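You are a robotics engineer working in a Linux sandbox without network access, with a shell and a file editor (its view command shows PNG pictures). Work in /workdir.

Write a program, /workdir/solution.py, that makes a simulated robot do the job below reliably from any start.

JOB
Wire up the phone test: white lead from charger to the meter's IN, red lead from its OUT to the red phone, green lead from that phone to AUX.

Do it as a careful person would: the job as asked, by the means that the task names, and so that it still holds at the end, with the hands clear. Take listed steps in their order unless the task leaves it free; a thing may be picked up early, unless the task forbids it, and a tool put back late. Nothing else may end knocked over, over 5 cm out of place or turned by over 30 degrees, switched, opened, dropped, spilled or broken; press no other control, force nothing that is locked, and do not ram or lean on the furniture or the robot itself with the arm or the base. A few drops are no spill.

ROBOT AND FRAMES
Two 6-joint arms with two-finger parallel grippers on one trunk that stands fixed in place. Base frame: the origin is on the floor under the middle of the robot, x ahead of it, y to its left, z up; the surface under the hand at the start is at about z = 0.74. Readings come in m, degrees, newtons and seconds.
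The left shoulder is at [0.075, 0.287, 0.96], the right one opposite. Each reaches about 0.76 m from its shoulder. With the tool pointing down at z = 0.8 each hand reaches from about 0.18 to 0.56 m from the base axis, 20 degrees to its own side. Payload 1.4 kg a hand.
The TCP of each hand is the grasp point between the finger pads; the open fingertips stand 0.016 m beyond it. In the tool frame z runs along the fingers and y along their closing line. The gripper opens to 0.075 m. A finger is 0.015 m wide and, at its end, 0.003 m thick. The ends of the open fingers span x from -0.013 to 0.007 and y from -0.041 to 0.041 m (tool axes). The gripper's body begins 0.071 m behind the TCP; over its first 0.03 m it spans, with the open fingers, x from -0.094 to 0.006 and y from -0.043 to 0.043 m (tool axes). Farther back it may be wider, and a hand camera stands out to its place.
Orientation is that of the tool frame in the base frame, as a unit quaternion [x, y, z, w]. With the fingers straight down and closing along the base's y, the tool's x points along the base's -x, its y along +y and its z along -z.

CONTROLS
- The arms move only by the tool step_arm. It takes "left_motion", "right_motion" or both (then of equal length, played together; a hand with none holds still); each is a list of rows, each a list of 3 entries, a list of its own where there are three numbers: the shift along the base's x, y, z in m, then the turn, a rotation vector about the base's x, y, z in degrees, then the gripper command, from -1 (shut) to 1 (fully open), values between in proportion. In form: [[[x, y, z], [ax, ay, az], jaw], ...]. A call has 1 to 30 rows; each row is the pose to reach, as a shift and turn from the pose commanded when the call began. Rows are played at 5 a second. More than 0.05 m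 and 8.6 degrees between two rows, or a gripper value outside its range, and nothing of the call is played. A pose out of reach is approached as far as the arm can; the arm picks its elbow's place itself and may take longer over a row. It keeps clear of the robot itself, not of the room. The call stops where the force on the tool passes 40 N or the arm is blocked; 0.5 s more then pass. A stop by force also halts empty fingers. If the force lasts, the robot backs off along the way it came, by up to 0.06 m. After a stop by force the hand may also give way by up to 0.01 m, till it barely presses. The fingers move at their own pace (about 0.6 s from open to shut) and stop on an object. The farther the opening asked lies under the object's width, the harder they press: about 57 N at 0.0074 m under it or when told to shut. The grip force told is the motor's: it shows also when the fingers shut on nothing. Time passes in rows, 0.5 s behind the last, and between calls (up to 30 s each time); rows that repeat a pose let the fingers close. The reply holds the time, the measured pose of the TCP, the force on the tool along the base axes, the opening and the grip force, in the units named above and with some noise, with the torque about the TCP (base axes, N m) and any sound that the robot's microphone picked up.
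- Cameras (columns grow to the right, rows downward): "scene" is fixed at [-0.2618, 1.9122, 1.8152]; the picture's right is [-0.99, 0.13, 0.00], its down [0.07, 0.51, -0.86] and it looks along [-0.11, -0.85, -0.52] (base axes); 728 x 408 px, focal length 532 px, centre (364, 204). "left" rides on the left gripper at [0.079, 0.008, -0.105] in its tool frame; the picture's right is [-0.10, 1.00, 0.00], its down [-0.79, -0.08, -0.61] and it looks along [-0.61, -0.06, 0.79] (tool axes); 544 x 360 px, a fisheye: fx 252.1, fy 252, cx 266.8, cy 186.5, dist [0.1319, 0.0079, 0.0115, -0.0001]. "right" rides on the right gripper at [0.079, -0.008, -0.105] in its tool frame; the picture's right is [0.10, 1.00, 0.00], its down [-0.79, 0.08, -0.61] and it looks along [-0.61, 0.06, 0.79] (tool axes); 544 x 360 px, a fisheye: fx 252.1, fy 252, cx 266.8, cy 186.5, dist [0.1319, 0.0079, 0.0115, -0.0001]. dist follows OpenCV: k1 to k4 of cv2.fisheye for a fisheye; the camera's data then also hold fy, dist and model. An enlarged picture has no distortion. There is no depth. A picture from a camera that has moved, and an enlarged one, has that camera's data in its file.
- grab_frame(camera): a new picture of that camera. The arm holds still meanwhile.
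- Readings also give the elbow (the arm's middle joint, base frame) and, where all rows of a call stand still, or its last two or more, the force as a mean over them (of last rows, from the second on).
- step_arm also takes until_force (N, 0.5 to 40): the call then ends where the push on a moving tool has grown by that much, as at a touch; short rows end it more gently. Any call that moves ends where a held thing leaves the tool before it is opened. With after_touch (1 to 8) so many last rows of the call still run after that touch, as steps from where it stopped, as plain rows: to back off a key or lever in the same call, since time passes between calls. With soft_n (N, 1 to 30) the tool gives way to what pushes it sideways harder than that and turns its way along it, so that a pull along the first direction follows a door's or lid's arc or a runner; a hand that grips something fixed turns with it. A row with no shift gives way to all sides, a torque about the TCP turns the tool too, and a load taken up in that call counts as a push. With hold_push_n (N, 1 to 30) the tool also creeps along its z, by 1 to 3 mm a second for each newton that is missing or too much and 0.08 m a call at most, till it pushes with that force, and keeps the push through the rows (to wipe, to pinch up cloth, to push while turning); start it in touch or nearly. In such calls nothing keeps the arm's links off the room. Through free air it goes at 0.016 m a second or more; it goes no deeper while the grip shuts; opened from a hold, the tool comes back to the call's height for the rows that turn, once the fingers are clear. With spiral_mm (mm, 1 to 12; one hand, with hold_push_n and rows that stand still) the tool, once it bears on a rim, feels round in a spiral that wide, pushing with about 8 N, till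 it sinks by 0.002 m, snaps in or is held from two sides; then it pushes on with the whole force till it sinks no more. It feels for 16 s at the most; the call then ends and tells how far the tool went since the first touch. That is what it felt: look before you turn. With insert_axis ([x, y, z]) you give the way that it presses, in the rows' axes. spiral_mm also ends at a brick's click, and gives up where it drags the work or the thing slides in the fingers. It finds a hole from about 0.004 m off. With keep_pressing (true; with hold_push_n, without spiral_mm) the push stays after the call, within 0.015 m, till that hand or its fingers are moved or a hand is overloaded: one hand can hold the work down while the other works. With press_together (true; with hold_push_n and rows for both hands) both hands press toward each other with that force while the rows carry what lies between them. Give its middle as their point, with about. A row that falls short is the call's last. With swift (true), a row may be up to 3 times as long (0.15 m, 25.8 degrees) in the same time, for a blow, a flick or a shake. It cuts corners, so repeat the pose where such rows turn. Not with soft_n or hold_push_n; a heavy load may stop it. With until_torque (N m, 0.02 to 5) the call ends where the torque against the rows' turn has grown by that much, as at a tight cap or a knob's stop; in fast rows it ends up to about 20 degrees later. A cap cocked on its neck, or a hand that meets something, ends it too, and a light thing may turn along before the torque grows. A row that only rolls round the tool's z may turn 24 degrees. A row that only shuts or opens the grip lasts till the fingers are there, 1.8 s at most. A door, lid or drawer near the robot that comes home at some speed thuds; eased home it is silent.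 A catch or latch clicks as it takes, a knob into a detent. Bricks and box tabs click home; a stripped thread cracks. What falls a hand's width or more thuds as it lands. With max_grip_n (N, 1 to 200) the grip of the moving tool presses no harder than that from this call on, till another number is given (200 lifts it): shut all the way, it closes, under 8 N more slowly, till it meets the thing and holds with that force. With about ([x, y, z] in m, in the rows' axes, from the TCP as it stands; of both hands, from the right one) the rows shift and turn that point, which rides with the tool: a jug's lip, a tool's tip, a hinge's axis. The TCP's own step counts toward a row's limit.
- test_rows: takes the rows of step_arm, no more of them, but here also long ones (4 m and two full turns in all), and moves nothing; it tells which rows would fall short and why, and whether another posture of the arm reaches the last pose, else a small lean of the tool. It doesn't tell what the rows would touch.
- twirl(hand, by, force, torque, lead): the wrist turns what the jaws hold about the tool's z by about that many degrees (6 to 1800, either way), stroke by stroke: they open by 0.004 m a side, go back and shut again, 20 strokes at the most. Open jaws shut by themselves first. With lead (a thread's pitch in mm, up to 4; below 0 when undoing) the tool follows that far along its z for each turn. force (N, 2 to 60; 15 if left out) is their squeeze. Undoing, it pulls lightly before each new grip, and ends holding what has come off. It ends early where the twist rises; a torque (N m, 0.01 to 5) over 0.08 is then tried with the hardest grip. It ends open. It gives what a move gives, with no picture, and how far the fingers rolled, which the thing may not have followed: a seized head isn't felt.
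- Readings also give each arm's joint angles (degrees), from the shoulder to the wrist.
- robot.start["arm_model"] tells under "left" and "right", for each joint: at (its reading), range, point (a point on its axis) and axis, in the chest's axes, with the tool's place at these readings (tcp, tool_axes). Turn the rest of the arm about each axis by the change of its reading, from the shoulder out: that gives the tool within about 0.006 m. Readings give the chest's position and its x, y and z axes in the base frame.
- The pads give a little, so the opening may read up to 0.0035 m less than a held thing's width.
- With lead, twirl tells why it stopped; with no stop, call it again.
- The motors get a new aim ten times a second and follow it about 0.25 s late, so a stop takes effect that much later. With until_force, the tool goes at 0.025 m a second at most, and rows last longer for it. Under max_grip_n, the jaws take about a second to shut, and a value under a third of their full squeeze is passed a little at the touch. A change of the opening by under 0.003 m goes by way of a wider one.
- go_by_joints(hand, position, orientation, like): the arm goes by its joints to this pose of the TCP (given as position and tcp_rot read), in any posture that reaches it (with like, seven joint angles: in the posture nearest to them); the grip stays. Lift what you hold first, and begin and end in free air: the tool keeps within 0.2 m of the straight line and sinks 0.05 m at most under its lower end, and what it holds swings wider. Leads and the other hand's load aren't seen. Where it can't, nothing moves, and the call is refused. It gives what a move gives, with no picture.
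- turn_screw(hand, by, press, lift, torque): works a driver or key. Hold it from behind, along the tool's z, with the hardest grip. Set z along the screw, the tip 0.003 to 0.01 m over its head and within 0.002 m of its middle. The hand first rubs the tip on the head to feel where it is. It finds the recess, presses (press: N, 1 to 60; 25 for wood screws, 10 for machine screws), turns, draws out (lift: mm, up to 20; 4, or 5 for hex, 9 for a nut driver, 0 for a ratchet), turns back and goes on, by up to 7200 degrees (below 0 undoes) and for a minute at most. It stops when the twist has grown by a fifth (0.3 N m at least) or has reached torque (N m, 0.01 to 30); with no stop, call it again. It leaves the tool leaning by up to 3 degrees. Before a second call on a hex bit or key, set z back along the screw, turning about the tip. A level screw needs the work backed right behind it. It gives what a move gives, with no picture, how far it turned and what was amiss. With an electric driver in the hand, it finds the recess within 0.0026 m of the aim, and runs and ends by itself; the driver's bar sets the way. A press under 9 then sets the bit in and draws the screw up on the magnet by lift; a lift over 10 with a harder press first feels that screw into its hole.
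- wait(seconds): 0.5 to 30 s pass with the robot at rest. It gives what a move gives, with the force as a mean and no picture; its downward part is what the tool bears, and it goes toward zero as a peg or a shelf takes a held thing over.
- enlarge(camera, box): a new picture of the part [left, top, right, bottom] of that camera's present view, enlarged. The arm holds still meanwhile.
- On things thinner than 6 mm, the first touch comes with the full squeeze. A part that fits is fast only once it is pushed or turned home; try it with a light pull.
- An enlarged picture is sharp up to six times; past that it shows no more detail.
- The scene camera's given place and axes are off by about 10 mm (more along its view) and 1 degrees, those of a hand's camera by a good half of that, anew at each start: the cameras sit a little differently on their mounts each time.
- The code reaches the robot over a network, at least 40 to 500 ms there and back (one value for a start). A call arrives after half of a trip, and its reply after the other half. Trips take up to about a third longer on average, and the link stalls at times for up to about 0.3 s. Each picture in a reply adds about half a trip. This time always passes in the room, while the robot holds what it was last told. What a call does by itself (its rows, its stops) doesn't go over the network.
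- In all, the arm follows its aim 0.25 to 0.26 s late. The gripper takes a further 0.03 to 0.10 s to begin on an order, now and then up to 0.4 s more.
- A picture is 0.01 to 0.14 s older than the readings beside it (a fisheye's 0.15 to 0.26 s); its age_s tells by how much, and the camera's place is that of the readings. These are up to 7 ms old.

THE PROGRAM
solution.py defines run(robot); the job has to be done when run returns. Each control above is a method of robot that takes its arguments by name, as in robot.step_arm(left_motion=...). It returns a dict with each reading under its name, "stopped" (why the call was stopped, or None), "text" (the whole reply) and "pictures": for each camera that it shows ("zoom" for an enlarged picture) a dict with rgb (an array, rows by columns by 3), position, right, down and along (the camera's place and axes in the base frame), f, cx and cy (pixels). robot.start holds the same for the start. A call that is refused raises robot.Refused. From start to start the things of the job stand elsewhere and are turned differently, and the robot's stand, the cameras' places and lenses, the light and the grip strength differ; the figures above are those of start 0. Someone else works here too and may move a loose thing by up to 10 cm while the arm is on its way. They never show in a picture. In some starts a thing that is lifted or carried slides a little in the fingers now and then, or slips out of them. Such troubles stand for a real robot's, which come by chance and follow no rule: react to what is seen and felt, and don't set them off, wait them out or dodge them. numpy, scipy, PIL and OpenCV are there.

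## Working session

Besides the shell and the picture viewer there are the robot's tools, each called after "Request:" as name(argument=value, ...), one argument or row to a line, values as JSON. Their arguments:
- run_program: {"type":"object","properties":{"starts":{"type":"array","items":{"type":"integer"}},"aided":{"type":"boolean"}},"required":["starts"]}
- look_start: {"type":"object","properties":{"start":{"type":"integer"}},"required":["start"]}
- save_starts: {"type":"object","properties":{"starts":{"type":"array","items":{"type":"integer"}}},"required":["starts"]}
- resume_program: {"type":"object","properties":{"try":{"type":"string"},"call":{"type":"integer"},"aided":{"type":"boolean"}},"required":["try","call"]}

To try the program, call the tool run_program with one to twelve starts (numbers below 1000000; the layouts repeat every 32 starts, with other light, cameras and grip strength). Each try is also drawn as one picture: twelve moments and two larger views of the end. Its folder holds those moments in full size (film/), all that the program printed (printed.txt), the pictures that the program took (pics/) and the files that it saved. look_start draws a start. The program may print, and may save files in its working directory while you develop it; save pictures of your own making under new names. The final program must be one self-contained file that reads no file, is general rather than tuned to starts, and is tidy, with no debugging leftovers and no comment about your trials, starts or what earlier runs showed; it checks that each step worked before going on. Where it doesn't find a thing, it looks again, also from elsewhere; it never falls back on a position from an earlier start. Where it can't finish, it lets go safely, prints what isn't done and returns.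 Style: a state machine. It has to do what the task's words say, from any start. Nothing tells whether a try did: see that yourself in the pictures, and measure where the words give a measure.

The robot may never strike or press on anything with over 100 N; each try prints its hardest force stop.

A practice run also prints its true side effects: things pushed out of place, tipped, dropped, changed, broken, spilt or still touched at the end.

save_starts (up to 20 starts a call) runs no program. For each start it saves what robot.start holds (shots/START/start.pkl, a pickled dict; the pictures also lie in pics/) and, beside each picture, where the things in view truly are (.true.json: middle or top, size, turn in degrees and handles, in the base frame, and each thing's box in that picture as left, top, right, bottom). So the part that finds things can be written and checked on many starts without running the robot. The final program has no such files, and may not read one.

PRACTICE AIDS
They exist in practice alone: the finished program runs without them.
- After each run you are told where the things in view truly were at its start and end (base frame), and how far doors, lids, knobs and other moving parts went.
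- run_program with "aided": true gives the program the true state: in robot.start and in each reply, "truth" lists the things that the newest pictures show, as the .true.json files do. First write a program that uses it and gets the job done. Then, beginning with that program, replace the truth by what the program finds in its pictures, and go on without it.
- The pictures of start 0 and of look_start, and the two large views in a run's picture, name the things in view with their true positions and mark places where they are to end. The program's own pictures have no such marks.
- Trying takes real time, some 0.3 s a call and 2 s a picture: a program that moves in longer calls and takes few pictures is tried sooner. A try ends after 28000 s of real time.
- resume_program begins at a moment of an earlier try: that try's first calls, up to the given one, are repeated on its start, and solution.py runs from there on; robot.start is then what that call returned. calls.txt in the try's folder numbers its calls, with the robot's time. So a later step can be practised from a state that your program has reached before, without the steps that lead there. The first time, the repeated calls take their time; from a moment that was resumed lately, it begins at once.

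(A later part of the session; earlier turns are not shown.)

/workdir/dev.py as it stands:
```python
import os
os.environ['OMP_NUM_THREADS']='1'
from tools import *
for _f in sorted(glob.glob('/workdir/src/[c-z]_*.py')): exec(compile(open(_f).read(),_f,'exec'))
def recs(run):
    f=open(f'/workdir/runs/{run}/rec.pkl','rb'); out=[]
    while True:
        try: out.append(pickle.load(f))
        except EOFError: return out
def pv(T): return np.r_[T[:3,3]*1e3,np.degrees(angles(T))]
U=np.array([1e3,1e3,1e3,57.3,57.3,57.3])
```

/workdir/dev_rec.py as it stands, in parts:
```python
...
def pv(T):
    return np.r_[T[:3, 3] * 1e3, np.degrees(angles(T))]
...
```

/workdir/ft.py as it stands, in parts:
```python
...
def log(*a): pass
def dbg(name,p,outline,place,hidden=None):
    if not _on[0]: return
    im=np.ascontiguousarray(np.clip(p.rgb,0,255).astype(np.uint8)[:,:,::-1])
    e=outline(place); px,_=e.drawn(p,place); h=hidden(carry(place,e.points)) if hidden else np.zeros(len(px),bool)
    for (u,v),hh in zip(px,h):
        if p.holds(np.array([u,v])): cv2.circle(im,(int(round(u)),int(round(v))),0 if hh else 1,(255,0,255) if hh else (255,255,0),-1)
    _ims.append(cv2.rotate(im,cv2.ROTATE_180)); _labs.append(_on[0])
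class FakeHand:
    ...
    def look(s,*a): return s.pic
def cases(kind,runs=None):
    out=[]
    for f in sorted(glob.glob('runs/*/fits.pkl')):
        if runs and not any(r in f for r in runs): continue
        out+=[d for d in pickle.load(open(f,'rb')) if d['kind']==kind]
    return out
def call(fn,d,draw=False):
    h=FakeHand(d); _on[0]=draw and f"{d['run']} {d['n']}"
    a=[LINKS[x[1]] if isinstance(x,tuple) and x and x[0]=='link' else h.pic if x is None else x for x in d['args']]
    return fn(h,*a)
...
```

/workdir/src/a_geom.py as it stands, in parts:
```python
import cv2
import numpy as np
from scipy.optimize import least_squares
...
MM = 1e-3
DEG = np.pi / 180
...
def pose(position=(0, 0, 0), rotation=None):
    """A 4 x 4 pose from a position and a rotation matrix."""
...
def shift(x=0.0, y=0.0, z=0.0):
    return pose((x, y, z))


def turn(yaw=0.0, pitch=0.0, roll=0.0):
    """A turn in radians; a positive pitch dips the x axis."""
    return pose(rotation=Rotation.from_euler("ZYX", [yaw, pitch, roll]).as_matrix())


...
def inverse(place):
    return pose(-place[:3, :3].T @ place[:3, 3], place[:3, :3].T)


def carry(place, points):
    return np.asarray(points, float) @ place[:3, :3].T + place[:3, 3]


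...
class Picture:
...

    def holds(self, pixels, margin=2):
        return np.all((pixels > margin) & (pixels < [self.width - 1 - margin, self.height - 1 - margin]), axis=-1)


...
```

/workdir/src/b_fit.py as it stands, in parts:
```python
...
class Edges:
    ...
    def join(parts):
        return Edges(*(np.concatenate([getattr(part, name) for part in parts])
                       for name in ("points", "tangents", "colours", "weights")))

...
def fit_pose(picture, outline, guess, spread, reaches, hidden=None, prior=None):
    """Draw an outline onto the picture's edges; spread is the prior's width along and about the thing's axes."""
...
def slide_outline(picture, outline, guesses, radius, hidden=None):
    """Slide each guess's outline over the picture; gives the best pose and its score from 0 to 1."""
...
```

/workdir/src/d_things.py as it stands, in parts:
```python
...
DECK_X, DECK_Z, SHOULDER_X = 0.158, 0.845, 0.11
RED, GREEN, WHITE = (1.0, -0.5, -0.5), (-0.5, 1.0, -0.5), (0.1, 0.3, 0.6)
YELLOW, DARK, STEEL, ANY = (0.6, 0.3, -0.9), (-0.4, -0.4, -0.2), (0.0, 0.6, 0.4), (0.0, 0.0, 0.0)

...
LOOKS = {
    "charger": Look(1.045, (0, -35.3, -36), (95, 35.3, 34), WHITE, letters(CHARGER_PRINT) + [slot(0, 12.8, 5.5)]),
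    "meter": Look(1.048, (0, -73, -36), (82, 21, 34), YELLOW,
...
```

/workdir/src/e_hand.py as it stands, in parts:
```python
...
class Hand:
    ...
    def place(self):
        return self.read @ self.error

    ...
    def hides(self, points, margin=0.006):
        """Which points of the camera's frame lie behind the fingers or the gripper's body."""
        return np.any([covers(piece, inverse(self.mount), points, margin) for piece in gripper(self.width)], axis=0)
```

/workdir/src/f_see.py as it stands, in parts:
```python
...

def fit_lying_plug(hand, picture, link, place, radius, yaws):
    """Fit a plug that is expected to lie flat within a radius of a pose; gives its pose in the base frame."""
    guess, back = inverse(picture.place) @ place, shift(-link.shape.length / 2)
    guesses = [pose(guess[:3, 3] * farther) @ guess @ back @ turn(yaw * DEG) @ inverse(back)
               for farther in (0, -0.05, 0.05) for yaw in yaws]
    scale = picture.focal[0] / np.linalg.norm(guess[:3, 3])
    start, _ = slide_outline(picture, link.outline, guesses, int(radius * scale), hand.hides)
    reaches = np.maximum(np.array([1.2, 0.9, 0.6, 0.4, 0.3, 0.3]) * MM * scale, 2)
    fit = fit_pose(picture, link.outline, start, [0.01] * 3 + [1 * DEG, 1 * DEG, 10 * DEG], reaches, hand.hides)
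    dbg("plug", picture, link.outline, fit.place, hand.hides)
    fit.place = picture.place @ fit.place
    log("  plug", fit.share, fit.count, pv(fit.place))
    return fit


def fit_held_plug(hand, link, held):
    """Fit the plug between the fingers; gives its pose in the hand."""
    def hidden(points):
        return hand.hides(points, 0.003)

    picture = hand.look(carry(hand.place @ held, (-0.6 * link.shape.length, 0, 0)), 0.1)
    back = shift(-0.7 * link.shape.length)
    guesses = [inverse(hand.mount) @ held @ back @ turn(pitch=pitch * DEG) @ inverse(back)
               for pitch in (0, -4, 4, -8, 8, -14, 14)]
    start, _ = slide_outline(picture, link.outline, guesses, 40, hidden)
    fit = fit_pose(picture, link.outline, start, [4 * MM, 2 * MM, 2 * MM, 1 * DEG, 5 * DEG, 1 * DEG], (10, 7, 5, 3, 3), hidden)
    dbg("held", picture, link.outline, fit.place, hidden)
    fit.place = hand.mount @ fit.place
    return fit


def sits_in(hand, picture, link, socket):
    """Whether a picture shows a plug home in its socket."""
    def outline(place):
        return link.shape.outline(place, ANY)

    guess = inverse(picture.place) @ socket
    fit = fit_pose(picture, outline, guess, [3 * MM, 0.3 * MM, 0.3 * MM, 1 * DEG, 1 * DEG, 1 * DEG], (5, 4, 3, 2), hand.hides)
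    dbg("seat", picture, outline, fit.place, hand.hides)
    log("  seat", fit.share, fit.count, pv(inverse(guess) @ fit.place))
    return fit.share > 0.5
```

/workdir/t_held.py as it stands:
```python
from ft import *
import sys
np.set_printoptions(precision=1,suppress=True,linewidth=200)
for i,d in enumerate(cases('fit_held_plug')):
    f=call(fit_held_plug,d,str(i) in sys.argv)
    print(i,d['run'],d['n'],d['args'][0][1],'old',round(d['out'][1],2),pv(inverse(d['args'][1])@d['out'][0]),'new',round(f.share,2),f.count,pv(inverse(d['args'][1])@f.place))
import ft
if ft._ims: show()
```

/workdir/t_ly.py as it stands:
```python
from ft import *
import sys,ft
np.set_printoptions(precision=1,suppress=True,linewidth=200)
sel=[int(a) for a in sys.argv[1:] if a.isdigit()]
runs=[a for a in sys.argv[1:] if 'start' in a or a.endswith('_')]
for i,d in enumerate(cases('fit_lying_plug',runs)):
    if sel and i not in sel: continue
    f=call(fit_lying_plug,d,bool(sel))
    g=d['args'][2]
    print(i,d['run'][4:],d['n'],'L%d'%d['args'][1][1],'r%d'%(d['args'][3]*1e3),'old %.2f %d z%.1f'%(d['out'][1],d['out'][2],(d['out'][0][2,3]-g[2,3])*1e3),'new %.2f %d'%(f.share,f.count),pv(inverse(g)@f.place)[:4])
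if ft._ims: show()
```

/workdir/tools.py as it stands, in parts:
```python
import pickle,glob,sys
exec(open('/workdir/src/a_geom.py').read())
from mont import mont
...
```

```bash
cd /workdir && time python t_ly.py > view/ly.txt; sed -E 's/ +/ /g; s/\[ /[/; s/old [^ ]+ [^ ]+ [^ ]+ new//; s/start//' view/ly.txt | paste - - | cut -c1-130
```

```text
0 16 24 L0 r6  0.96 83 [-8.3 -2.4 8.8 -1. ]	1 16 26 L0 r20  0.98 151 [-0.6 2.7 -0.4 -0.1]
2 16 28 L0 r6  1.00 143 [0.5 0.8 -0.6 -0.1]	3 16 50 L0 r6  0.90 75 [-11.2 0.4 10.4 3.4]
4 16 52 L0 r20  0.98 147 [-0. -1.7 0.4 -0.2]	5 16 54 L0 r6  1.00 141 [0.6 -1.4 -0.8 -0.3]
6 16 142 L1 r6  0.99 106 [-9. -6.1 15.6 -1.3]	7 16 144 L1 r20  0.98 130 [1.2 0. 3.4 0.1]
8 16 146 L1 r6  0.99 119 [-0.2 0.8 -1.6 0. ]	9 16 165 L1 r6  1.00 74 [-11.1 -0.6 13.2 1.4]
10 16 167 L1 r20  1.00 134 [-1.5 -3.4 1.5 0.1]	11 16 169 L1 r6  0.99 123 [0.1 -2.3 -1. -0.2]
12 16 272 L2 r6  0.57 39 [12.3 -5.9 -15.2 -4.9]	13 16 273 L2 r6  0.34 27 [4.8 -2.3 3.7 8.7]
14 16 276 L2 r6  0.58 50 [10.2 -2.5 -15.3 -4.9]	15 16 277 L2 r6  0.14 13 [-31.3 -10.2 -14.1 -178. ]
16 16 278 L2 r6  0.34 35 [-8. -6. 22. 6.5]	17 16 281 L2 r6  1.00 73 [-5.4 -0.2 7.9 -4.5]
18 16 283 L2 r20  1.00 161 [-4.4 -2.4 -0.2 -0.1]	19 16 285 L2 r6  0.97 138 [-0.3 -2.1 0.2 -0.1]
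20 16 446 L3 r6  0.40 18 [8.9 19.1 -9.6 4.9]	21 16 447 L3 r6  0.32 21 [1.5 -3.2 -2.4 2.4]
22 16 448 L3 r6  0.28 10 [9.2 7.3 -15.8 9.4]	23 16 449 L3 r6  0.35 24 [-3.8 -9.9 -16.4 3.9]
24 16 452 L3 r6  1.00 97 [3.5 3.4 2.9 9.5]	25 16 454 L3 r20  0.96 109 [1. -4.9 5.7 0.4]
26 16 456 L3 r6  0.94 72 [-0.6 0.5 -0.2 0.1]	27 16 474 L3 r6  1.00 70 [-0.9 0.1 1.2 0.8]
28 16 476 L3 r20  1.00 114 [4. -1. -3.2 -0.1]	29 16 478 L3 r6  0.98 105 [-0.5 0.6 0. -0. ]
30 16 685 L4 r6  1.00 41 [9.4 -0.3 -5.3 -3.6]	31 16 687 L4 r20  1.00 70 [-7. -6.4 -1.5 0. ]
32 16 689 L4 r6  1.00 57 [-0.6 2.6 -1.2 0.1]	33 16 703 L4 r6  1.00 41 [4.5 -1.4 2.6 -0.8]
34 16 705 L4 r20  1.00 67 [-2.6 -6. 0.8 -0. ]	35 16 707 L4 r6  1.00 49 [0.8 1. -0.8 -0.1]
36 16 720 L4 r6  1.00 43 [4.7 -1. 2.1 0.8]	37 16 722 L4 r20  1.00 72 [-4.6 -4.8 1.2 0.2]
38 16 724 L4 r6  1.00 38 [-0. 1.9 -0.7 -0. ]	39 16 739 L4 r6  1.00 39 [11.7 1.8 -2.1 3.4]
40 16 741 L4 r20  1.00 64 [-11.1 -6.2 1.1 0.4]	41 16 743 L4 r6  1.00 42 [2.2 0.7 -1.3 -0.2]
42 16 758 L4 r6  0.77 31 [-25.4 -0.5 7. 180. ]	43 16 762 L4 r6  0.77 31 [17.3 -0. 4.1 0.1]
44 16 764 L4 r20  1.00 69 [-16.6 -6.5 6.5 -0.6]	45 16 766 L4 r6  1.00 55 [-1.7 -1.6 -0.5 -0.2]
46 16 795 L4 r6  0.74 29 [-14.2 -0.8 -0.6 -178.6]	47 16 799 L4 r6  0.75 28 [-12.6 -1.8 -5.2 -177.6]
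48 16 803 L4 r6  0.72 28 [-14.3 -1.2 -2.3 -178.4]	49 16 807 L4 r6  0.66 25 [-21.9 0.3 4. -178.3]
50 16 808 L4 r6  1.00 35 [13.1 5.5 -7.6 3.7]	51 16 810 L4 r20  1.00 82 [-17.8 -11.8 5.5 0.4]
52 16 812 L4 r6  1.00 61 [1. 3.6 -0.5 0.2]	53 2 24 L0 r6  1.00 87 [5.7 -3.1 -9.6 -3.6]
54 2 26 L0 r20  1.00 140 [1.6 17.3 0.6 -0.3]	55 2 28 L0 r6  0.99 126 [-1. 0.9 0.5 -0.1]
56 2 50 L0 r6  1.00 90 [4.9 -2.1 -9.5 -2.2]	57 2 52 L0 r20  1.00 141 [0.1 11.7 -0.6 -0.3]
58 2 54 L0 r6  0.96 123 [-0.8 2. 0.3 0. ]	59 2 163 L1 r6  1.00 59 [10.8 0.6 -11.1 4. ]
60 2 165 L1 r20  0.33 29 [16.7 -14.9 11.9 -4.9]	61 2 169 L1 r6  1.00 64 [6.7 -1.5 -7.8 4.2]
62 2 171 L1 r20  1.00 91 [6.2 17.3 1.1 -0.6]	63 2 173 L1 r6  1.00 88 [-1. 2.3 -0.1 0.2]
64 2 188 L1 r6  0.87 60 [3.5 -4.6 -7.6 -2.2]	65 2 190 L1 r20  0.99 89 [9.7 17.2 0.1 -0.6]
66 2 192 L1 r6  1.00 84 [-0.5 2.1 0.1 0.2]	67 2 207 L1 r6  0.87 60 [3.4 -4.7 -7.7 0.1]
68 2 209 L1 r20  1.00 92 [9.5 18.7 0.4 -0.6]	69 2 211 L1 r6  1.00 86 [-1. 1.2 -0.5 0.1]
70 2 225 L1 r6  0.87 60 [3.7 -3.5 -8.2 1.9]	71 2 227 L1 r20  1.00 90 [9.6 17.9 0.2 -0.7]
72 2 229 L1 r6  1.00 86 [-0.9 1.9 0.1 0.1]	73 2 244 L1 r6  0.89 61 [5.1 -4.3 -8.3 2.2]
74 2 246 L1 r20  1.00 91 [10.1 18.4 -0.4 -0.8]	75 2 248 L1 r6  1.00 88 [-1.5 0.9 0.3 0. ]
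76 2 261 L1 r6  0.86 60 [4.5 -4.3 -8.9 2.2]	77 2 263 L1 r20  0.99 104 [7.4 17.7 -5.5 -0.7]
78 2 265 L1 r6  0.99 87 [0.1 2. -0.2 -0.1]	79 2 285 L1 r6  0.91 65 [0. -1.2 -3.6 -2.2]
80 2 287 L1 r20  0.86 98 [0.8 9.6 -0.5 -0.2]	81 2 289 L1 r6  0.83 99 [-0.3 2.6 0.3 0.8]
82 2 300 L1 r6  0.90 65 [12.5 -6.2 -13.3 -0.3]	83 2 302 L1 r20  0.58 53 [24.9 11. -26.4 0.2]
84 2 306 L1 r6  0.57 21 [32.2 -4.1 -22.6 -4.4]	85 2 307 L1 r6  0.90 65 [13.3 -5.7 -13.7 -0.5]
86 2 309 L1 r20  0.86 108 [-3.7 12.2 -4.5 -0.1]	87 3 24 L0 r6  0.92 70 [0.9 0.8 -5.3 3.4]
88 3 26 L0 r20  0.98 101 [4.9 -0.6 -3.1 -0.3]	89 3 28 L0 r6  1.00 108 [-0.4 0.5 -0.2 0. ]
90 3 45 L0 r6  1.00 79 [0. -0.9 -3.2 -4.5]	91 3 47 L0 r20  0.71 99 [12.6 8. -4.9 0.5]
92 3 49 L0 r6  0.59 90 [-3.2 0.6 3.1 -0.3]	93 3 53 L0 r6  1.00 78 [-4.9 -0.1 1.7 -4.4]
94 3 55 L0 r20  0.72 104 [10.4 9.5 0.6 0.7]	95 3 57 L0 r6  0.66 98 [-3. -0.1 1.7 -0.8]
96 3 66 L0 r6  1.00 79 [-2.9 2.1 -0.6 5.6]	97 3 68 L0 r20  0.84 120 [0.4 8.2 2.4 0.3]
98 3 70 L0 r6  1.00 96 [-0.3 0.4 -0. -0.2]	99 3 86 L0 r6  0.88 72 [-1.9 0.8 -1.2 1. ]
100 3 88 L0 r20  0.97 145 [4.6 6.3 4.2 0.3]	101 3 90 L0 r6  1.00 146 [-0.7 0.3 0.3 -0. ]
102 3 180 L1 r6  0.70 48 [10.8 4.8 -15.8 5.9]	103 3 182 L1 r20  1.00 89 [-1.2 -8.1 -1.4 -2. ]
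104 3 184 L1 r6  1.00 26 [1.2 -3.1 -0.7 -0.5]	105 3 204 L1 r6  0.43 42 [5.3 -3. 19.9 0.7]
106 3 205 L1 r6  0.52 35 [-0.2 -2.6 -0.6 -4.3]	107 3 206 L1 r6  0.39 37 [6.9 3.4 -14.1 -6.4]
108 3 207 L1 r6  0.18 15 [5.2 -4.3 -15.8 8.5]	109 3 210 L1 r6  0.45 39 [12.1 3.7 -13.2 -8.3]
110 3 211 L1 r6  0.48 46 [7.8 -4. 18.5 1.2]	111 3 212 L1 r6  0.26 18 [11.6 -2.7 -11.1 5.3]
112 3 213 L1 r6  0.37 33 [-21.9 7.2 -14.7 177.4]	113 3 216 L1 r6  0.51 51 [4.4 -2.8 17.7 0.2]
114 3 217 L1 r6  0.33 31 [2.2 7.3 -15.8 2.1]	115 3 218 L1 r6  0.40 18 [19.8 4.7 9.1 7.6]
116 3 219 L1 r6  0.26 21 [7.8 -3.3 -14.3 7.1]	117 3 222 L1 r6  0.74 73 [-11.5 -6.8 15.4 -1.6]
118 3 224 L1 r20  0.33 53 [-13. 20.8 -2.5 12.1]	119 3 228 L1 r6  0.67 40 [18.1 5.1 -24.3 1.1]
120 3 229 L1 r6  0.38 29 [13.7 0.5 -11.6 -8.7]	121 3 230 L1 r6  0.51 21 [-20.1 1.3 -6.5 7.4]
122 3 231 L1 r6  0.58 26 [3.8 -3.7 -1.9 7.2]	123 3 234 L1 r6  0.56 45 [3.4 -1.6 1.1 -0.4]
124 3 235 L1 r6  0.56 50 [-8. -3.7 -15.6 -1.2]	125 3 236 L1 r6  0.42 38 [-5.4 2.4 -6.4 -0.3]
126 3 237 L1 r6  0.24 17 [8.4 -3.7 -12.7 6.9]	127 3 240 L1 r6  0.71 44 [-10.7 4.8 -15.2 -177.8]
128 3 242 L1 r20  0.17 25 [-8.5 -4.4 12.5 -4. ]	129 3 246 L1 r6  0.81 55 [-18.7 2.5 19.1 -0.1]
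130 3 248 L1 r20  0.74 78 [15.1 -0.8 7.4 1.1]	131 3 250 L1 r6  0.51 25 [3.4 -0.1 -6.4 8. ]
132 3 271 L1 r6  0.79 76 [-3.2 -1. -3.6 -5.2]	133 3 273 L1 r20  0.39 31 [-13.6 14.6 -4.7 5.6]
134 3 277 L1 r6  0.85 81 [-1.6 -0.8 -1.3 -0.1]	135 3 279 L1 r20  0.71 162 [-3.8 -9.7 -5.4 2.8]
136 3 281 L1 r6  0.65 225 [1.1 -1.7 1.5 1. ]	137 3 304 L1 r6  0.55 24 [-13.1 -4.4 -17.3 -1.6]
138 3 305 L1 r6  0.42 18 [0.5 1.7 1.6 6. ]	139 3 306 L1 r6  0.22 16 [-14.7 4.8 13. 3.6]
140 3 307 L1 r6  0.34 14 [-21.8 2.8 10.8 9.9]	141 3 310 L1 r6  0.53 29 [-41. -5.8 7.8 178.3]
142 3 311 L1 r6  0.60 50 [-8. 6.9 8.6 2.1]	143 3 312 L1 r6  0.56 24 [-8.5 -1.2 -9.6 179.9]
144 3 313 L1 r6  0.33 35 [0.1 -11.7 10. 9.3]	145 3 316 L1 r6  0.42 16 [-2.7 -1.2 -11.1 176.1]
146 3 317 L1 r6  0.32 13 [15.4 -2.1 -16.7 -3.8]	147 3 318 L1 r6  0.51 25 [16.1 1.2 13. 6.4]
148 3 319 L1 r6  0.50 39 [-8.3 21.2 15.4 12.5]	149 3 324 L1 r6  0.49 25 [-10.3 -3.7 -13.6 -2.1]
150 3 325 L1 r6  0.56 25 [3.2 1.3 3.4 6.8]	151 3 326 L1 r6  0.57 27 [-1. 2.4 2.7 6.8]
152 3 327 L1 r6  0.83 66 [5.6 -0.2 -8.3 12.5]	153 3 329 L1 r20  0.32 35 [3. 14.7 -24.3 4.2]
154 3 333 L1 r6  0.44 16 [22.9 -3.1 -7.9 -6.2]	155 3 334 L1 r6  0.51 22 [2.7 -5.2 -3.4 -6.2]
156 3 335 L1 r6  0.35 14 [-2.6 -0.1 -3.6 -6. ]	157 3 336 L1 r6  0.51 36 [-4.7 14.6 8.5 12.7]
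158 3 339 L1 r6  0.49 25 [2.8 -3.3 -2. -1.7]	159 3 340 L1 r6  0.83 55 [-21.5 -8.8 -11.1 -177.4]
160 3 342 L1 r20  0.24 31 [-6.6 -14.8 -5. -1.3]	161 3 346 L1 r6  0.44 16 [20.5 -0.4 -11.1 -2.6]
162 3 347 L1 r6  0.54 23 [-13.1 -2.6 -15. -2.6]	163 3 348 L1 r6  0.42 18 [17.9 -3.8 16. -2.3]
164 3 349 L1 r6  0.57 43 [-7.9 19.8 14.7 12.7]	165 3 352 L1 r6  0.53 26 [-10.9 -4.5 -15.2 -1.8]
166 3 353 L1 r6  0.54 25 [-3. -2.5 1.3 2.1]	167 3 354 L1 r6  0.16 13 [-13.1 4.5 12. 7.9]
168 3 355 L1 r6  0.59 27 [-24.9 3.9 11. 12.4]	169 3 358 L1 r6  0.35 13 [21.2 7. -11.5 9.1]
170 3 359 L1 r6  0.56 47 [4.1 -18.6 14.2 4.7]	171 3 360 L1 r6  0.42 19 [16.7 -0.4 15. 1. ]
172 3 361 L1 r6  0.46 22 [21.4 -2.4 10.1 1. ]	173 3 364 L1 r6  0.70 55 [-18.8 12.6 15.1 3. ]
174 3 365 L1 r6  0.46 20 [-1.5 -0.7 3.1 0.5]	175 3 366 L1 r6  0.22 22 [-2.3 10.5 -14.1 -1.5]
176 3 369 L1 r6  0.44 18 [-7.1 0.2 -11.1 177. ]	177 3 370 L1 r6  0.46 24 [2.7 -3.7 -0.1 -3.1]
178 3 371 L1 r6  0.34 15 [-12.6 0.1 -15.9 176.9]	179 3 372 L1 r6  0.84 63 [7. -7. -15.3 12.4]
180 3 374 L1 r20  0.21 22 [-0.8 11.2 -4.5 -1.6]	181 3 378 L1 r6  0.47 17 [20.4 4.1 -9.9 3.6]
182 3 379 L1 r6  0.55 24 [2.9 -4.8 -3.6 -6.4]	183 3 380 L1 r6  0.37 16 [2. -1.7 3.4 -6.3]
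184 3 381 L1 r6  0.51 40 [-9.3 22.7 16.6 12.3]	185 3 384 L1 r6  0.69 34 [-19.2 6.1 -17.3 7.6]
186 3 385 L1 r6  0.41 21 [-13.3 4. 14.7 10.3]	187 3 386 L1 r6  0.83 55 [-21.9 -8.9 -10.9 -177.5]
188 3 388 L1 r20  0.27 36 [-5.1 -14.9 -5.9 -1.2]	189 6 24 L0 r6  0.55 48 [8. -0.5 -12.7 4.1]
190 6 25 L0 r6  0.99 83 [-16.5 -4.6 15. 3.9]	191 6 27 L0 r20  0.99 168 [-3.9 -8.2 2.3 -0.5]
192 6 29 L0 r6  1.00 156 [-0.2 -0.1 -1.8 -0.1]	193 6 166 L1 r6  0.93 95 [-12.5 -3.2 17.5 2.7]
194 6 168 L1 r20  0.98 144 [-4.6 -6.2 2.8 -0.8]	195 6 170 L1 r6  0.99 130 [-0.6 -1.5 -0.7 -0.2]
196 6 285 L2 r6  0.46 32 [9.7 -5.2 -15.9 0.9]	197 6 286 L2 r6  0.23 17 [10.2 -7. -12.4 6.4]
198 6 289 L2 r6  0.46 36 [8.8 1.9 -13.7 0.6]	199 6 290 L2 r6  0.76 69 [-0.2 6. -0.8 10.7]
200 6 292 L2 r20  0.67 60 [4.5 -1.6 -1.6 -0.4]	201 6 294 L2 r6  0.78 72 [-0.9 -0.6 0.4 0. ]
202 6 305 L2 r6  0.97 72 [3.4 -0.6 -5.3 -0.1]	203 6 307 L2 r20  0.79 87 [3.7 -10.4 2.1 -0.6]
204 6 309 L2 r6  0.98 65 [2.8 -0.9 -1.1 -0. ]	205 6 327 L2 r6  0.96 72 [1.2 -0.2 -3.6 1. ]
206 6 329 L2 r20  0.80 103 [1.6 -9.9 1.3 -0.2]	207 6 331 L2 r6  1.00 84 [2.4 -2.7 -1.8 -0.1]
208 6 345 L2 r6  0.89 83 [-0.4 -0.5 1.3 -2.9]	209 6 347 L2 r20  0.97 131 [5.9 -7.9 1.7 -0.8]
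210 6 349 L2 r6  0.98 129 [0.3 -0.9 0.4 -0. ]	211 6 445 L3 r6  0.32 17 [-11.9 2.4 -14.7 -174.5]
212 6 446 L3 r6  0.27 18 [-38.8 -10.8 -9.2 178.2]	213 6 447 L3 r6  0.34 27 [-27.8 -8.6 -15.8 -172.6]
214 6 448 L3 r6  0.34 26 [-26. 2.8 3.5 -172.6]	215 6 451 L3 r6  1.00 78 [2.8 1.9 -3. 1.1]
216 6 453 L3 r20  1.00 122 [4.9 -3.5 -0.5 -1.4]	217 6 455 L3 r6  1.00 118 [-1.4 -0.6 -1. -0.1]
218 6 475 L3 r6  1.00 80 [0.1 2. -0.2 5.2]	219 6 477 L3 r20  1.00 119 [1.8 -5.4 0.9 -0.5]
220 6 479 L3 r6  1.00 115 [0.5 -2.4 -0.1 -0.3]	221 6 571 L4 r6  1.00 116 [-2.1 -0.7 -1.6 -3.4]
222 6 573 L4 r20  0.99 128 [-4.5 1.9 -2.3 0.2]	223 6 575 L4 r6  0.97 139 [-0.9 0.5 0.9 0.1]
224 6 594 L4 r6  1.00 73 [-2.3 0.4 -0.4 2.9]	225 6 596 L4 r20  1.00 104 [1.6 -4.4 1.2 -0.3]
226 6 598 L4 r6  0.99 94 [1. -1.4 0.2 -0.1]	227 6 745 L5 r6  1.00 90 [2.4 1. -5.2 -0.7]
228 6 747 L5 r20  1.00 109 [0.1 2.4 -0.3 0. ]	229 6 749 L5 r6  1.00 103 [-0.3 -1. -0.3 -0.2]
real	0m55.372s
user	0m50.849s
sys	0m0.991s
```

```bash
cd /workdir && python t_ly.py 6 91 92 95 102 117 127 129 132 134 135 152 159 199 200 201 >/dev/null
```

```text
(no output)
```

View /workdir/view/a.png

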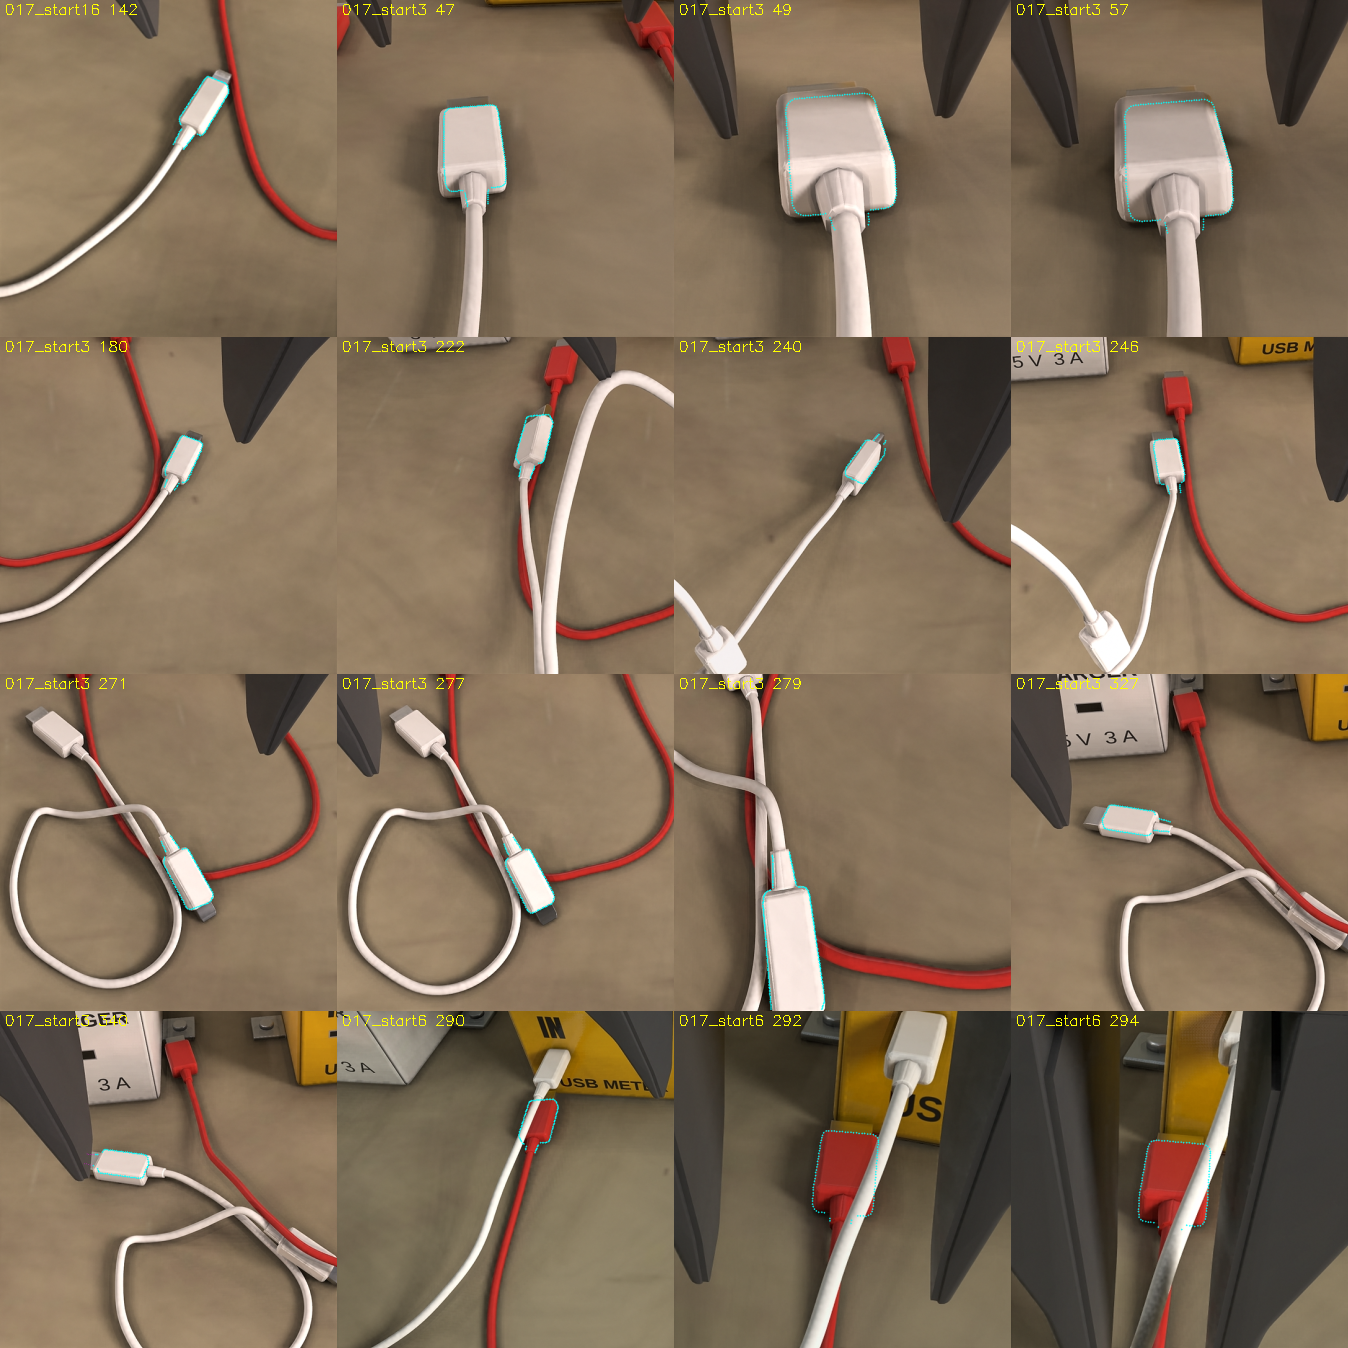

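```bash
cd /workdir && cat > t_w.py <<'EOF'
from ft import *
import sys,ft,copy
np.set_printoptions(precision=1,suppress=True,linewidth=200)
C=[d for d in cases('fit_lying_plug') if d['args'][1][1]<2 and d['out'][1]>0.58 and not (d['run'].endswith('start3') and d['n']>200)]
def variant(col,gain):
    def fn(hand,picture,link,*a):
        if gain: picture.rgb=gain*np.log(picture.rgb+8)
        l=copy.copy(link); l.colour=col
        return fit_lying_plug(hand,picture,l,*a)
    return fn
V=[variant(WHITE,0),variant((-1,0,1),200),variant((-0.9,0,1.1),150),variant((-0.6,0,1.0),120)]
for d in C[::2]+[d for d in C[1::2] if d['out'][1]<0.86]:
    g=d['args'][2]
    print(d['run'][9:],d['n'],'r%d'%(d['args'][3]*1e3),end=' | ')
    for fn in V:
        f=call(fn,d); print('%.2f %5.1f'%(f.share,(f.place[2,3]-g[2,3])*1e3),end=' | ')
    print()
EOF
time python t_w.py
```

```text
16 24 r6 | 0.96   8.8 | 0.99  12.1 | 0.98  11.2 | 0.98  10.8 | 
16 28 r6 | 1.00  -0.6 | 1.00  -0.2 | 1.00  -0.3 | 1.00  -0.4 | 
16 52 r20 | 0.98   0.4 | 0.93   1.2 | 1.00   1.0 | 0.99   0.9 | 
16 142 r6 | 0.99  15.6 | 0.79  20.2 | 0.78  19.5 | 0.89  18.4 | 
16 146 r6 | 0.99  -1.6 | 0.89  -0.8 | 0.87  -1.1 | 0.92  -1.2 | 
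16 167 r20 | 1.00   1.5 | 0.99   2.3 | 0.99   2.2 | 1.00   2.1 | 
2 24 r6 | 1.00  -9.6 | 0.94  -7.9 | 0.99  -8.5 | 1.00  -8.7 | 
2 28 r6 | 0.99   0.5 | 0.90   1.2 | 1.00   0.6 | 1.00   0.6 | 
2 52 r20 | 1.00  -0.6 | 1.00  -0.3 | 1.00  -0.4 | 1.00  -0.4 | 
2 163 r6 | 1.00 -11.1 | 0.97  -8.8 | 1.00  -9.4 | 1.00  -9.6 | 
2 171 r20 | 1.00   1.1 | 0.97   1.8 | 1.00   1.6 | 1.00   1.5 | 
2 188 r6 | 0.87  -7.6 | 0.84  -4.6 | 0.86  -6.4 | 0.82  -6.8 | 
2 192 r6 | 1.00   0.1 | 1.00   0.3 | 1.00   0.2 | 0.99   0.2 | 
2 209 r20 | 1.00   0.4 | 0.91   1.3 | 0.96   1.1 | 0.96   0.9 | 
2 225 r6 | 0.87  -8.2 | 0.74  -4.7 | 0.86  -6.9 | 0.89  -7.1 | 
2 229 r6 | 1.00   0.1 | 1.00   0.3 | 1.00   0.2 | 1.00   0.2 | 
2 246 r20 | 1.00  -0.4 | 0.97   0.2 | 1.00   0.0 | 1.00  -0.1 | 
2 261 r6 | 0.86  -8.9 | 0.80  -6.4 | 0.86  -7.6 | 0.86  -7.8 | 
2 265 r6 | 0.99  -0.2 | 0.95   0.0 | 1.00   0.0 | 1.00  -0.0 | 
2 287 r20 | 0.86  -0.5 | 0.86  -0.1 | 0.86  -0.2 | 0.86  -0.2 | 
2 300 r6 | 0.90 -13.3 | 0.87 -11.2 | 0.90 -11.9 | 0.90 -12.2 | 
2 309 r20 | 0.86  -4.5 | 0.79  -4.1 | 0.81  -4.2 | 0.82  -4.3 | 
3 26 r20 | 0.98  -3.1 | 0.98  -2.9 | 0.98  -2.9 | 0.98  -2.9 | 
3 45 r6 | 1.00  -3.2 | 1.00  -2.9 | 1.00  -3.1 | 1.00  -3.1 | 
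3 49 r6 | 0.59   3.1 | 0.55   4.0 | 0.53   3.2 | 0.57   2.9 | 
3 55 r20 | 0.72   0.6 | 0.58  12.2 | 1.00   8.3 | 0.70   0.7 | 
3 66 r6 | 1.00  -0.6 | 1.00   0.4 | 1.00   0.2 | 1.00   0.1 | 
3 70 r6 | 1.00  -0.0 | 1.00   0.2 | 1.00   0.2 | 1.00   0.2 | 
3 88 r20 | 0.97   4.2 | 1.00   4.4 | 1.00   4.3 | 1.00   4.3 | 
3 180 r6 | 0.70 -15.8 | 1.00  -1.8 | 1.00  -1.7 | 1.00  -1.7 | 
3 184 r6 | 1.00  -0.7 | 1.00  -0.9 | 1.00  -0.8 | 1.00  -0.7 | 
6 27 r20 | 0.99   2.3 | 0.99   3.0 | 0.99   2.8 | 0.99   2.8 | 
6 166 r6 | 0.93  17.5 | 0.89  22.6 | 0.90  21.5 | 0.90  21.1 | 
6 170 r6 | 0.99  -0.7 | 0.99  -0.2 | 0.99  -0.4 | 0.99  -0.4 | 
2 289 r6 | 0.83   0.3 | 0.81   0.5 | 0.82   0.5 | 0.82   0.5 | 
3 47 r20 | 0.71  -4.9 | 1.00   3.4 | 1.00   3.4 | 1.00   3.4 | 
3 57 r6 | 0.66   1.7 | 0.49   3.4 | 0.56   2.0 | 0.58   2.0 | 
3 68 r20 | 0.84   2.4 | 0.81   2.6 | 0.82   2.6 | 0.82   2.6 | 
real	0m47.937s
user	0m42.235s
sys	0m1.548s
```

```bash
cd /workdir && cp -r src src_old2 && python - <<'EOF'
import re
p='src/a_geom.py'; s=open(p).read()
s=s.replace('''    def holds(self, pixels, margin=2):''','''    def hues(self):
        """The picture on a logarithmic scale, where differences between the colours do not depend on shade."""
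        out = copy.copy(self)
        out.rgb = 150 * np.log(self.rgb + 8)
        return out

    def holds(self, pixels, margin=2):''').replace("import cv2\n","import copy\n\nimport cv2\n")
open(p,'w').write(s)
p='src/d_things.py'; s=open(p).read()
s=s.replace("RED, GREEN, WHITE = (1.0, -0.5, -0.5), (-0.5, 1.0, -0.5), (0.1, 0.3, 0.6)","RED, GREEN, WHITE = (1.0, -0.5, -0.5), (-0.5, 1.0, -0.5), (-0.9, 0.0, 1.1)")
s=s.replace("YELLOW, DARK, STEEL, ANY = (0.6, 0.3, -0.9), (-0.4, -0.4, -0.2), (0.0, 0.6, 0.4), (0.0, 0.0, 0.0)","YELLOW, LIGHT, DARK = (0.6, 0.3, -0.9), (0.1, 0.3, 0.6), (-0.4, -0.4, -0.2)\nSTEEL, ANY = (0.0, 0.6, 0.4), (0.0, 0.0, 0.0)")
s=s.replace("(95, 35.3, 34), WHITE,","(95, 35.3, 34), LIGHT,")
open(p,'w').write(s)
p='src/f_see.py'; s=open(p).read()
a=s.index('def fit_lying_plug'); b=s.index('def sits_in')
s=s[:a]+'''def fit_lying_plug(hand, picture, link, place, radius, yaws):
    """Fit a plug that is expected to lie flat within a radius of a pose; gives its pose in the base frame."""
    guess, back, hues = inverse(picture.place) @ place, shift(-link.shape.length / 2), picture.hues()
    guesses = [pose(guess[:3, 3] * farther) @ guess @ back @ turn(yaw * DEG) @ inverse(back)
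               for farther in (0, -0.05, 0.05) for yaw in yaws]
    scale = picture.focal[0] / np.linalg.norm(guess[:3, 3])
    start, _ = slide_outline(hues, link.outline, guesses, int(radius * scale), hand.hides)
    reaches = np.maximum(np.array([1.2, 0.9, 0.6, 0.4, 0.3, 0.3]) * MM * scale, 2)
    fit = fit_pose(hues, link.outline, start, [0.01] * 3 + [1 * DEG, 1 * DEG, 10 * DEG], reaches, hand.hides)
    dbg("plug", picture, link.outline, fit.place, hand.hides)
    fit.place = picture.place @ fit.place
    log("  plug", fit.share, fit.count, pv(fit.place))
    return fit


def fit_held_plug(hand, link, held):
    """Fit the plug between the fingers; gives its pose in the hand."""
    def hidden(points):
        return hand.hides(points, 0.003)

    picture = hand.look(carry(hand.place @ held, (-0.6 * link.shape.length, 0, 0)), 0.1)
    back, hues, fits = shift(-0.7 * link.shape.length), picture.hues(), []
    for pitch in (0, -6, 6, -13, 13):
        guess = inverse(hand.mount) @ held @ back @ turn(pitch=pitch * DEG) @ inverse(back)
        start, _ = slide_outline(hues, link.outline, [guess], 40, hidden)
        fits.append(fit_pose(hues, link.outline, start, [4 * MM, 2 * MM, 2 * MM, 1 * DEG, 5 * DEG, 1 * DEG], (10, 7, 5, 3, 3), hidden))
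    fit = max(fits, key=lambda fit: fit.share ** 2 * fit.count)
    dbg("held", picture, link.outline, fit.place, hidden)
    fit.place = hand.mount @ fit.place
    return fit


'''+s[b:]
open(p,'w').write(s)
EOF
python t_held.py | sed -E 's/ +/ /g' & python t_ly.py > view/ly2.txt; wait; python - <<'EOF'
import re,numpy as np
for l in open('/workdir/view/ly2.txt'):
    m=re.search(r'old (\S+) (\d+) z(\S+) new (\S+) (\d+) \[\s*(\S+)\s+(\S+)\s+(\S+)',l)
    o,n,zo,zn=float(m[1]),float(m[4]),float(m[3]),float(m[8].strip(']'))
    if max(o,n)>0.7 and (abs(o-n)>0.07 or abs(zo-zn)>3): print(' '.join(l.split()[:5]),o,zo,'->',n,zn)
EOF
```

```text
0 017_start16 39 0 old 0.6 [ 0.6 0.4 -1.5 0.2 12.4 -0.1] new 0.86 59 [-0.1 0. -0.6 0.2 -1.2 -0.1]
1 017_start16 41 0 old 0.62 [ 0.7 0.4 -1.6 0.2 12.3 -0.1] new 0.88 61 [ 0. 0. -0.6 0.2 -1.3 -0.1]
2 017_start16 43 0 old 0.57 [ 0.7 0.5 -1.6 0.2 12.4 -0.1] new 0.88 62 [ 0.1 0. -0.7 0.3 -1.3 -0.1]
3 017_start16 65 0 old 0.99 [ 1.1 0.3 -1.3 0.8 0.2 0.8] new 0.97 63 [ 1. 0.3 -1.2 0.8 0.2 0.8]
4 017_start16 158 1 old 0.77 [ 1. -0.1 -0.6 -0. 12.5 -0. ] new 1.0 49 [ 1.1 -0.2 0. -0.5 -0.7 -0.1]
5 017_start16 183 1 old 0.97 [ 0.6 -0.1 -0.6 -0. -0.5 0.1] new 0.99 48 [ 0.3 -0. -0.4 -0.1 -0.4 0.2]
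6 017_start16 301 2 old 0.98 [ 1.1 -0.3 -1.2 -0.4 0.5 -0.1] new 1.0 64 [ 1.2 -0.3 -1.3 -0.4 0.6 -0.1]
7 017_start16 491 3 old 0.99 [-0.4 -0.1 -0.7 -0. 0.3 -0.3] new 1.0 45 [-0.2 -0.2 -0.9 -0.1 0.4 -0.2]
8 017_start2 39 0 old 0.55 [-1.5 -0.4 -8.9 -0.2 16.6 -0.1] new 0.78 47 [-1.1 -0.1 -0.2 -0. -1. 0.2]
9 017_start2 41 0 old 0.66 [-0.2 0.1 -1. 0.1 12.3 -0. ] new 0.89 54 [-1.5 -0. -0.1 0.2 -0.8 0.2]
10 017_start2 43 0 old 0.49 [-1.8 0.3 -8.7 0.2 14.3 0.4] new 0.68 41 [ 0.7 -0.2 -0.6 0.3 -1.5 0.1]
11 017_start2 66 0 old 0.37 [-0.6 -0.2 -8.4 -0.2 17. -0.1] new 0.58 34 [-0.7 0. -0.5 0.3 0.3 -1. ]
12 017_start2 68 0 old 0.95 [-0.4 -0.1 -0.7 -0. 0.2 0.2] new 0.73 43 [-0.5 -0.1 -0.6 0.1 0. 0.2]
13 017_start3 100 0 old 0.94 [-0.1 -0. -0.8 0.1 1. -0.6] new 0.73 50 [-0.2 -0. -0.8 0.1 1. -0.5]
14 017_start6 39 0 old 0.64 [ 0.7 0.6 -1.5 0.3 13.1 -1.2] new 0.91 71 [ 0.7 0. -0.8 0.2 -1.2 -1.6]
15 017_start6 41 0 old 0.68 [ 0.4 0.6 -1.4 0.3 13. -1.2] new 0.9 68 [ 0.7 -0. -0.8 0.2 -1.2 -1.6]
16 017_start6 43 0 old 0.79 [ 0.6 0.1 -0.8 0.3 -1. -1.5] new 0.89 65 [ 0.5 0.1 -0.8 0.4 -1. -1.4]
17 017_start6 183 1 old 0.83 [ 0.9 0.1 0. 0.3 -0.8 0.2] new 0.98 49 [ 0.5 0.1 0.2 0.2 -0.5 0.4]
18 017_start6 360 2 old 1.0 [-0.8 0.2 -1.5 0.6 1.2 0.7] new 1.0 62 [-0.5 0.2 -1.6 0.6 1.1 0.7]
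19 017_start6 468 3 old 0.79 [ 0.4 0.1 -1.4 -0. 12.3 -0. ] new 0.99 49 [-1.3 0. -0.2 0.4 -0.7 0. ]
20 017_start6 493 3 old 0.99 [-1.1 -0. -0.6 0.2 0.4 0.1] new 1.0 47 [-0.8 -0.1 -0.7 0.2 0.5 0. ]
21 017_start6 609 4 old 1.0 [-0.1 -0.1 -0.3 0.1 1.2 -0. ] new 1.0 21 [ 0. -0.2 -0.4 0.1 1.6 -0. ]
22 017_start6 762 5 old 1.0 [-0.8 -0.2 -0.8 -0.3 0.7 -0. ] new 1.0 31 [-0.6 -0.2 -0.9 -0.3 1.2 -0. ]
3 start16 50 L0 r6 0.9 10.4 -> 0.87 13.5
6 start16 142 L1 r6 0.99 15.6 -> 0.78 19.5
8 start16 146 L1 r6 0.99 -1.6 -> 0.87 -1.1
9 start16 165 L1 r6 1.0 13.2 -> 1.0 16.4
17 start16 281 L2 r6 1.0 7.9 -> 0.99 4.2
24 start16 452 L3 r6 1.0 2.9 -> 0.89 7.5
30 start16 685 L4 r6 1.0 -5.3 -> 0.99 -8.4
31 start16 687 L4 r20 1.0 -1.5 -> 0.92 -1.4
33 start16 703 L4 r6 1.0 2.6 -> 0.99 -5.9
36 start16 720 L4 r6 1.0 2.1 -> 0.99 -5.9
39 start16 739 L4 r6 1.0 -2.1 -> 0.96 -5.6
42 start16 758 L4 r6 0.77 7.0 -> 1.0 4.6
43 start16 762 L4 r6 0.77 4.1 -> 0.46 -3.1
45 start16 766 L4 r6 1.0 -0.5 -> 0.62 0.6
46 start16 795 L4 r6 0.74 -0.6 -> 0.59 -5.9
47 start16 799 L4 r6 0.75 -5.2 -> 0.73 -9.7
48 start16 803 L4 r6 0.72 -2.3 -> 0.47 -7.8
49 start16 807 L4 r6 0.66 4.0 -> 0.74 -8.4
51 start16 810 L4 r20 1.0 5.5 -> 0.97 2.4
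52 start16 812 L4 r6 1.0 -0.5 -> 0.89 -0.9
83 start2 302 L1 r20 0.58 -26.4 -> 0.81 -4.2
87 start3 24 L0 r6 0.92 -5.3 -> 1.0 -5.4
91 start3 47 L0 r20 0.71 -4.9 -> 1.0 3.4
94 start3 55 L0 r20 0.72 0.6 -> 1.0 8.3
99 start3 86 L0 r6 0.88 -1.2 -> 0.99 -1.5
102 start3 180 L1 r6 0.7 -15.8 -> 1.0 -1.7
130 start3 248 L1 r20 0.74 7.4 -> 0.65 7.4
142 start3 311 L1 r6 0.6 8.6 -> 0.76 -0.9
158 start3 339 L1 r6 0.49 -2.0 -> 0.72 -18.5
187 start3 386 L1 r6 0.83 -10.9 -> 0.73 -8.6
193 start6 166 L1 r6 0.93 17.5 -> 0.9 21.5
203 start6 307 L2 r20 0.79 2.1 -> 0.72 2.0
205 start6 327 L2 r6 0.96 -3.6 -> 0.81 0.8
206 start6 329 L2 r20 0.8 1.3 -> 0.9 -0.7
208 start6 345 L2 r6 0.89 1.3 -> 1.0 -1.3
217 start6 455 L3 r6 1.0 -1.0 -> 0.88 -0.8
221 start6 571 L4 r6 1.0 -1.6 -> 0.98 -7.3
222 start6 573 L4 r20 0.99 -2.3 -> 0.92 -6.8
223 start6 575 L4 r6 0.97 0.9 -> 0.94 -3.4
```

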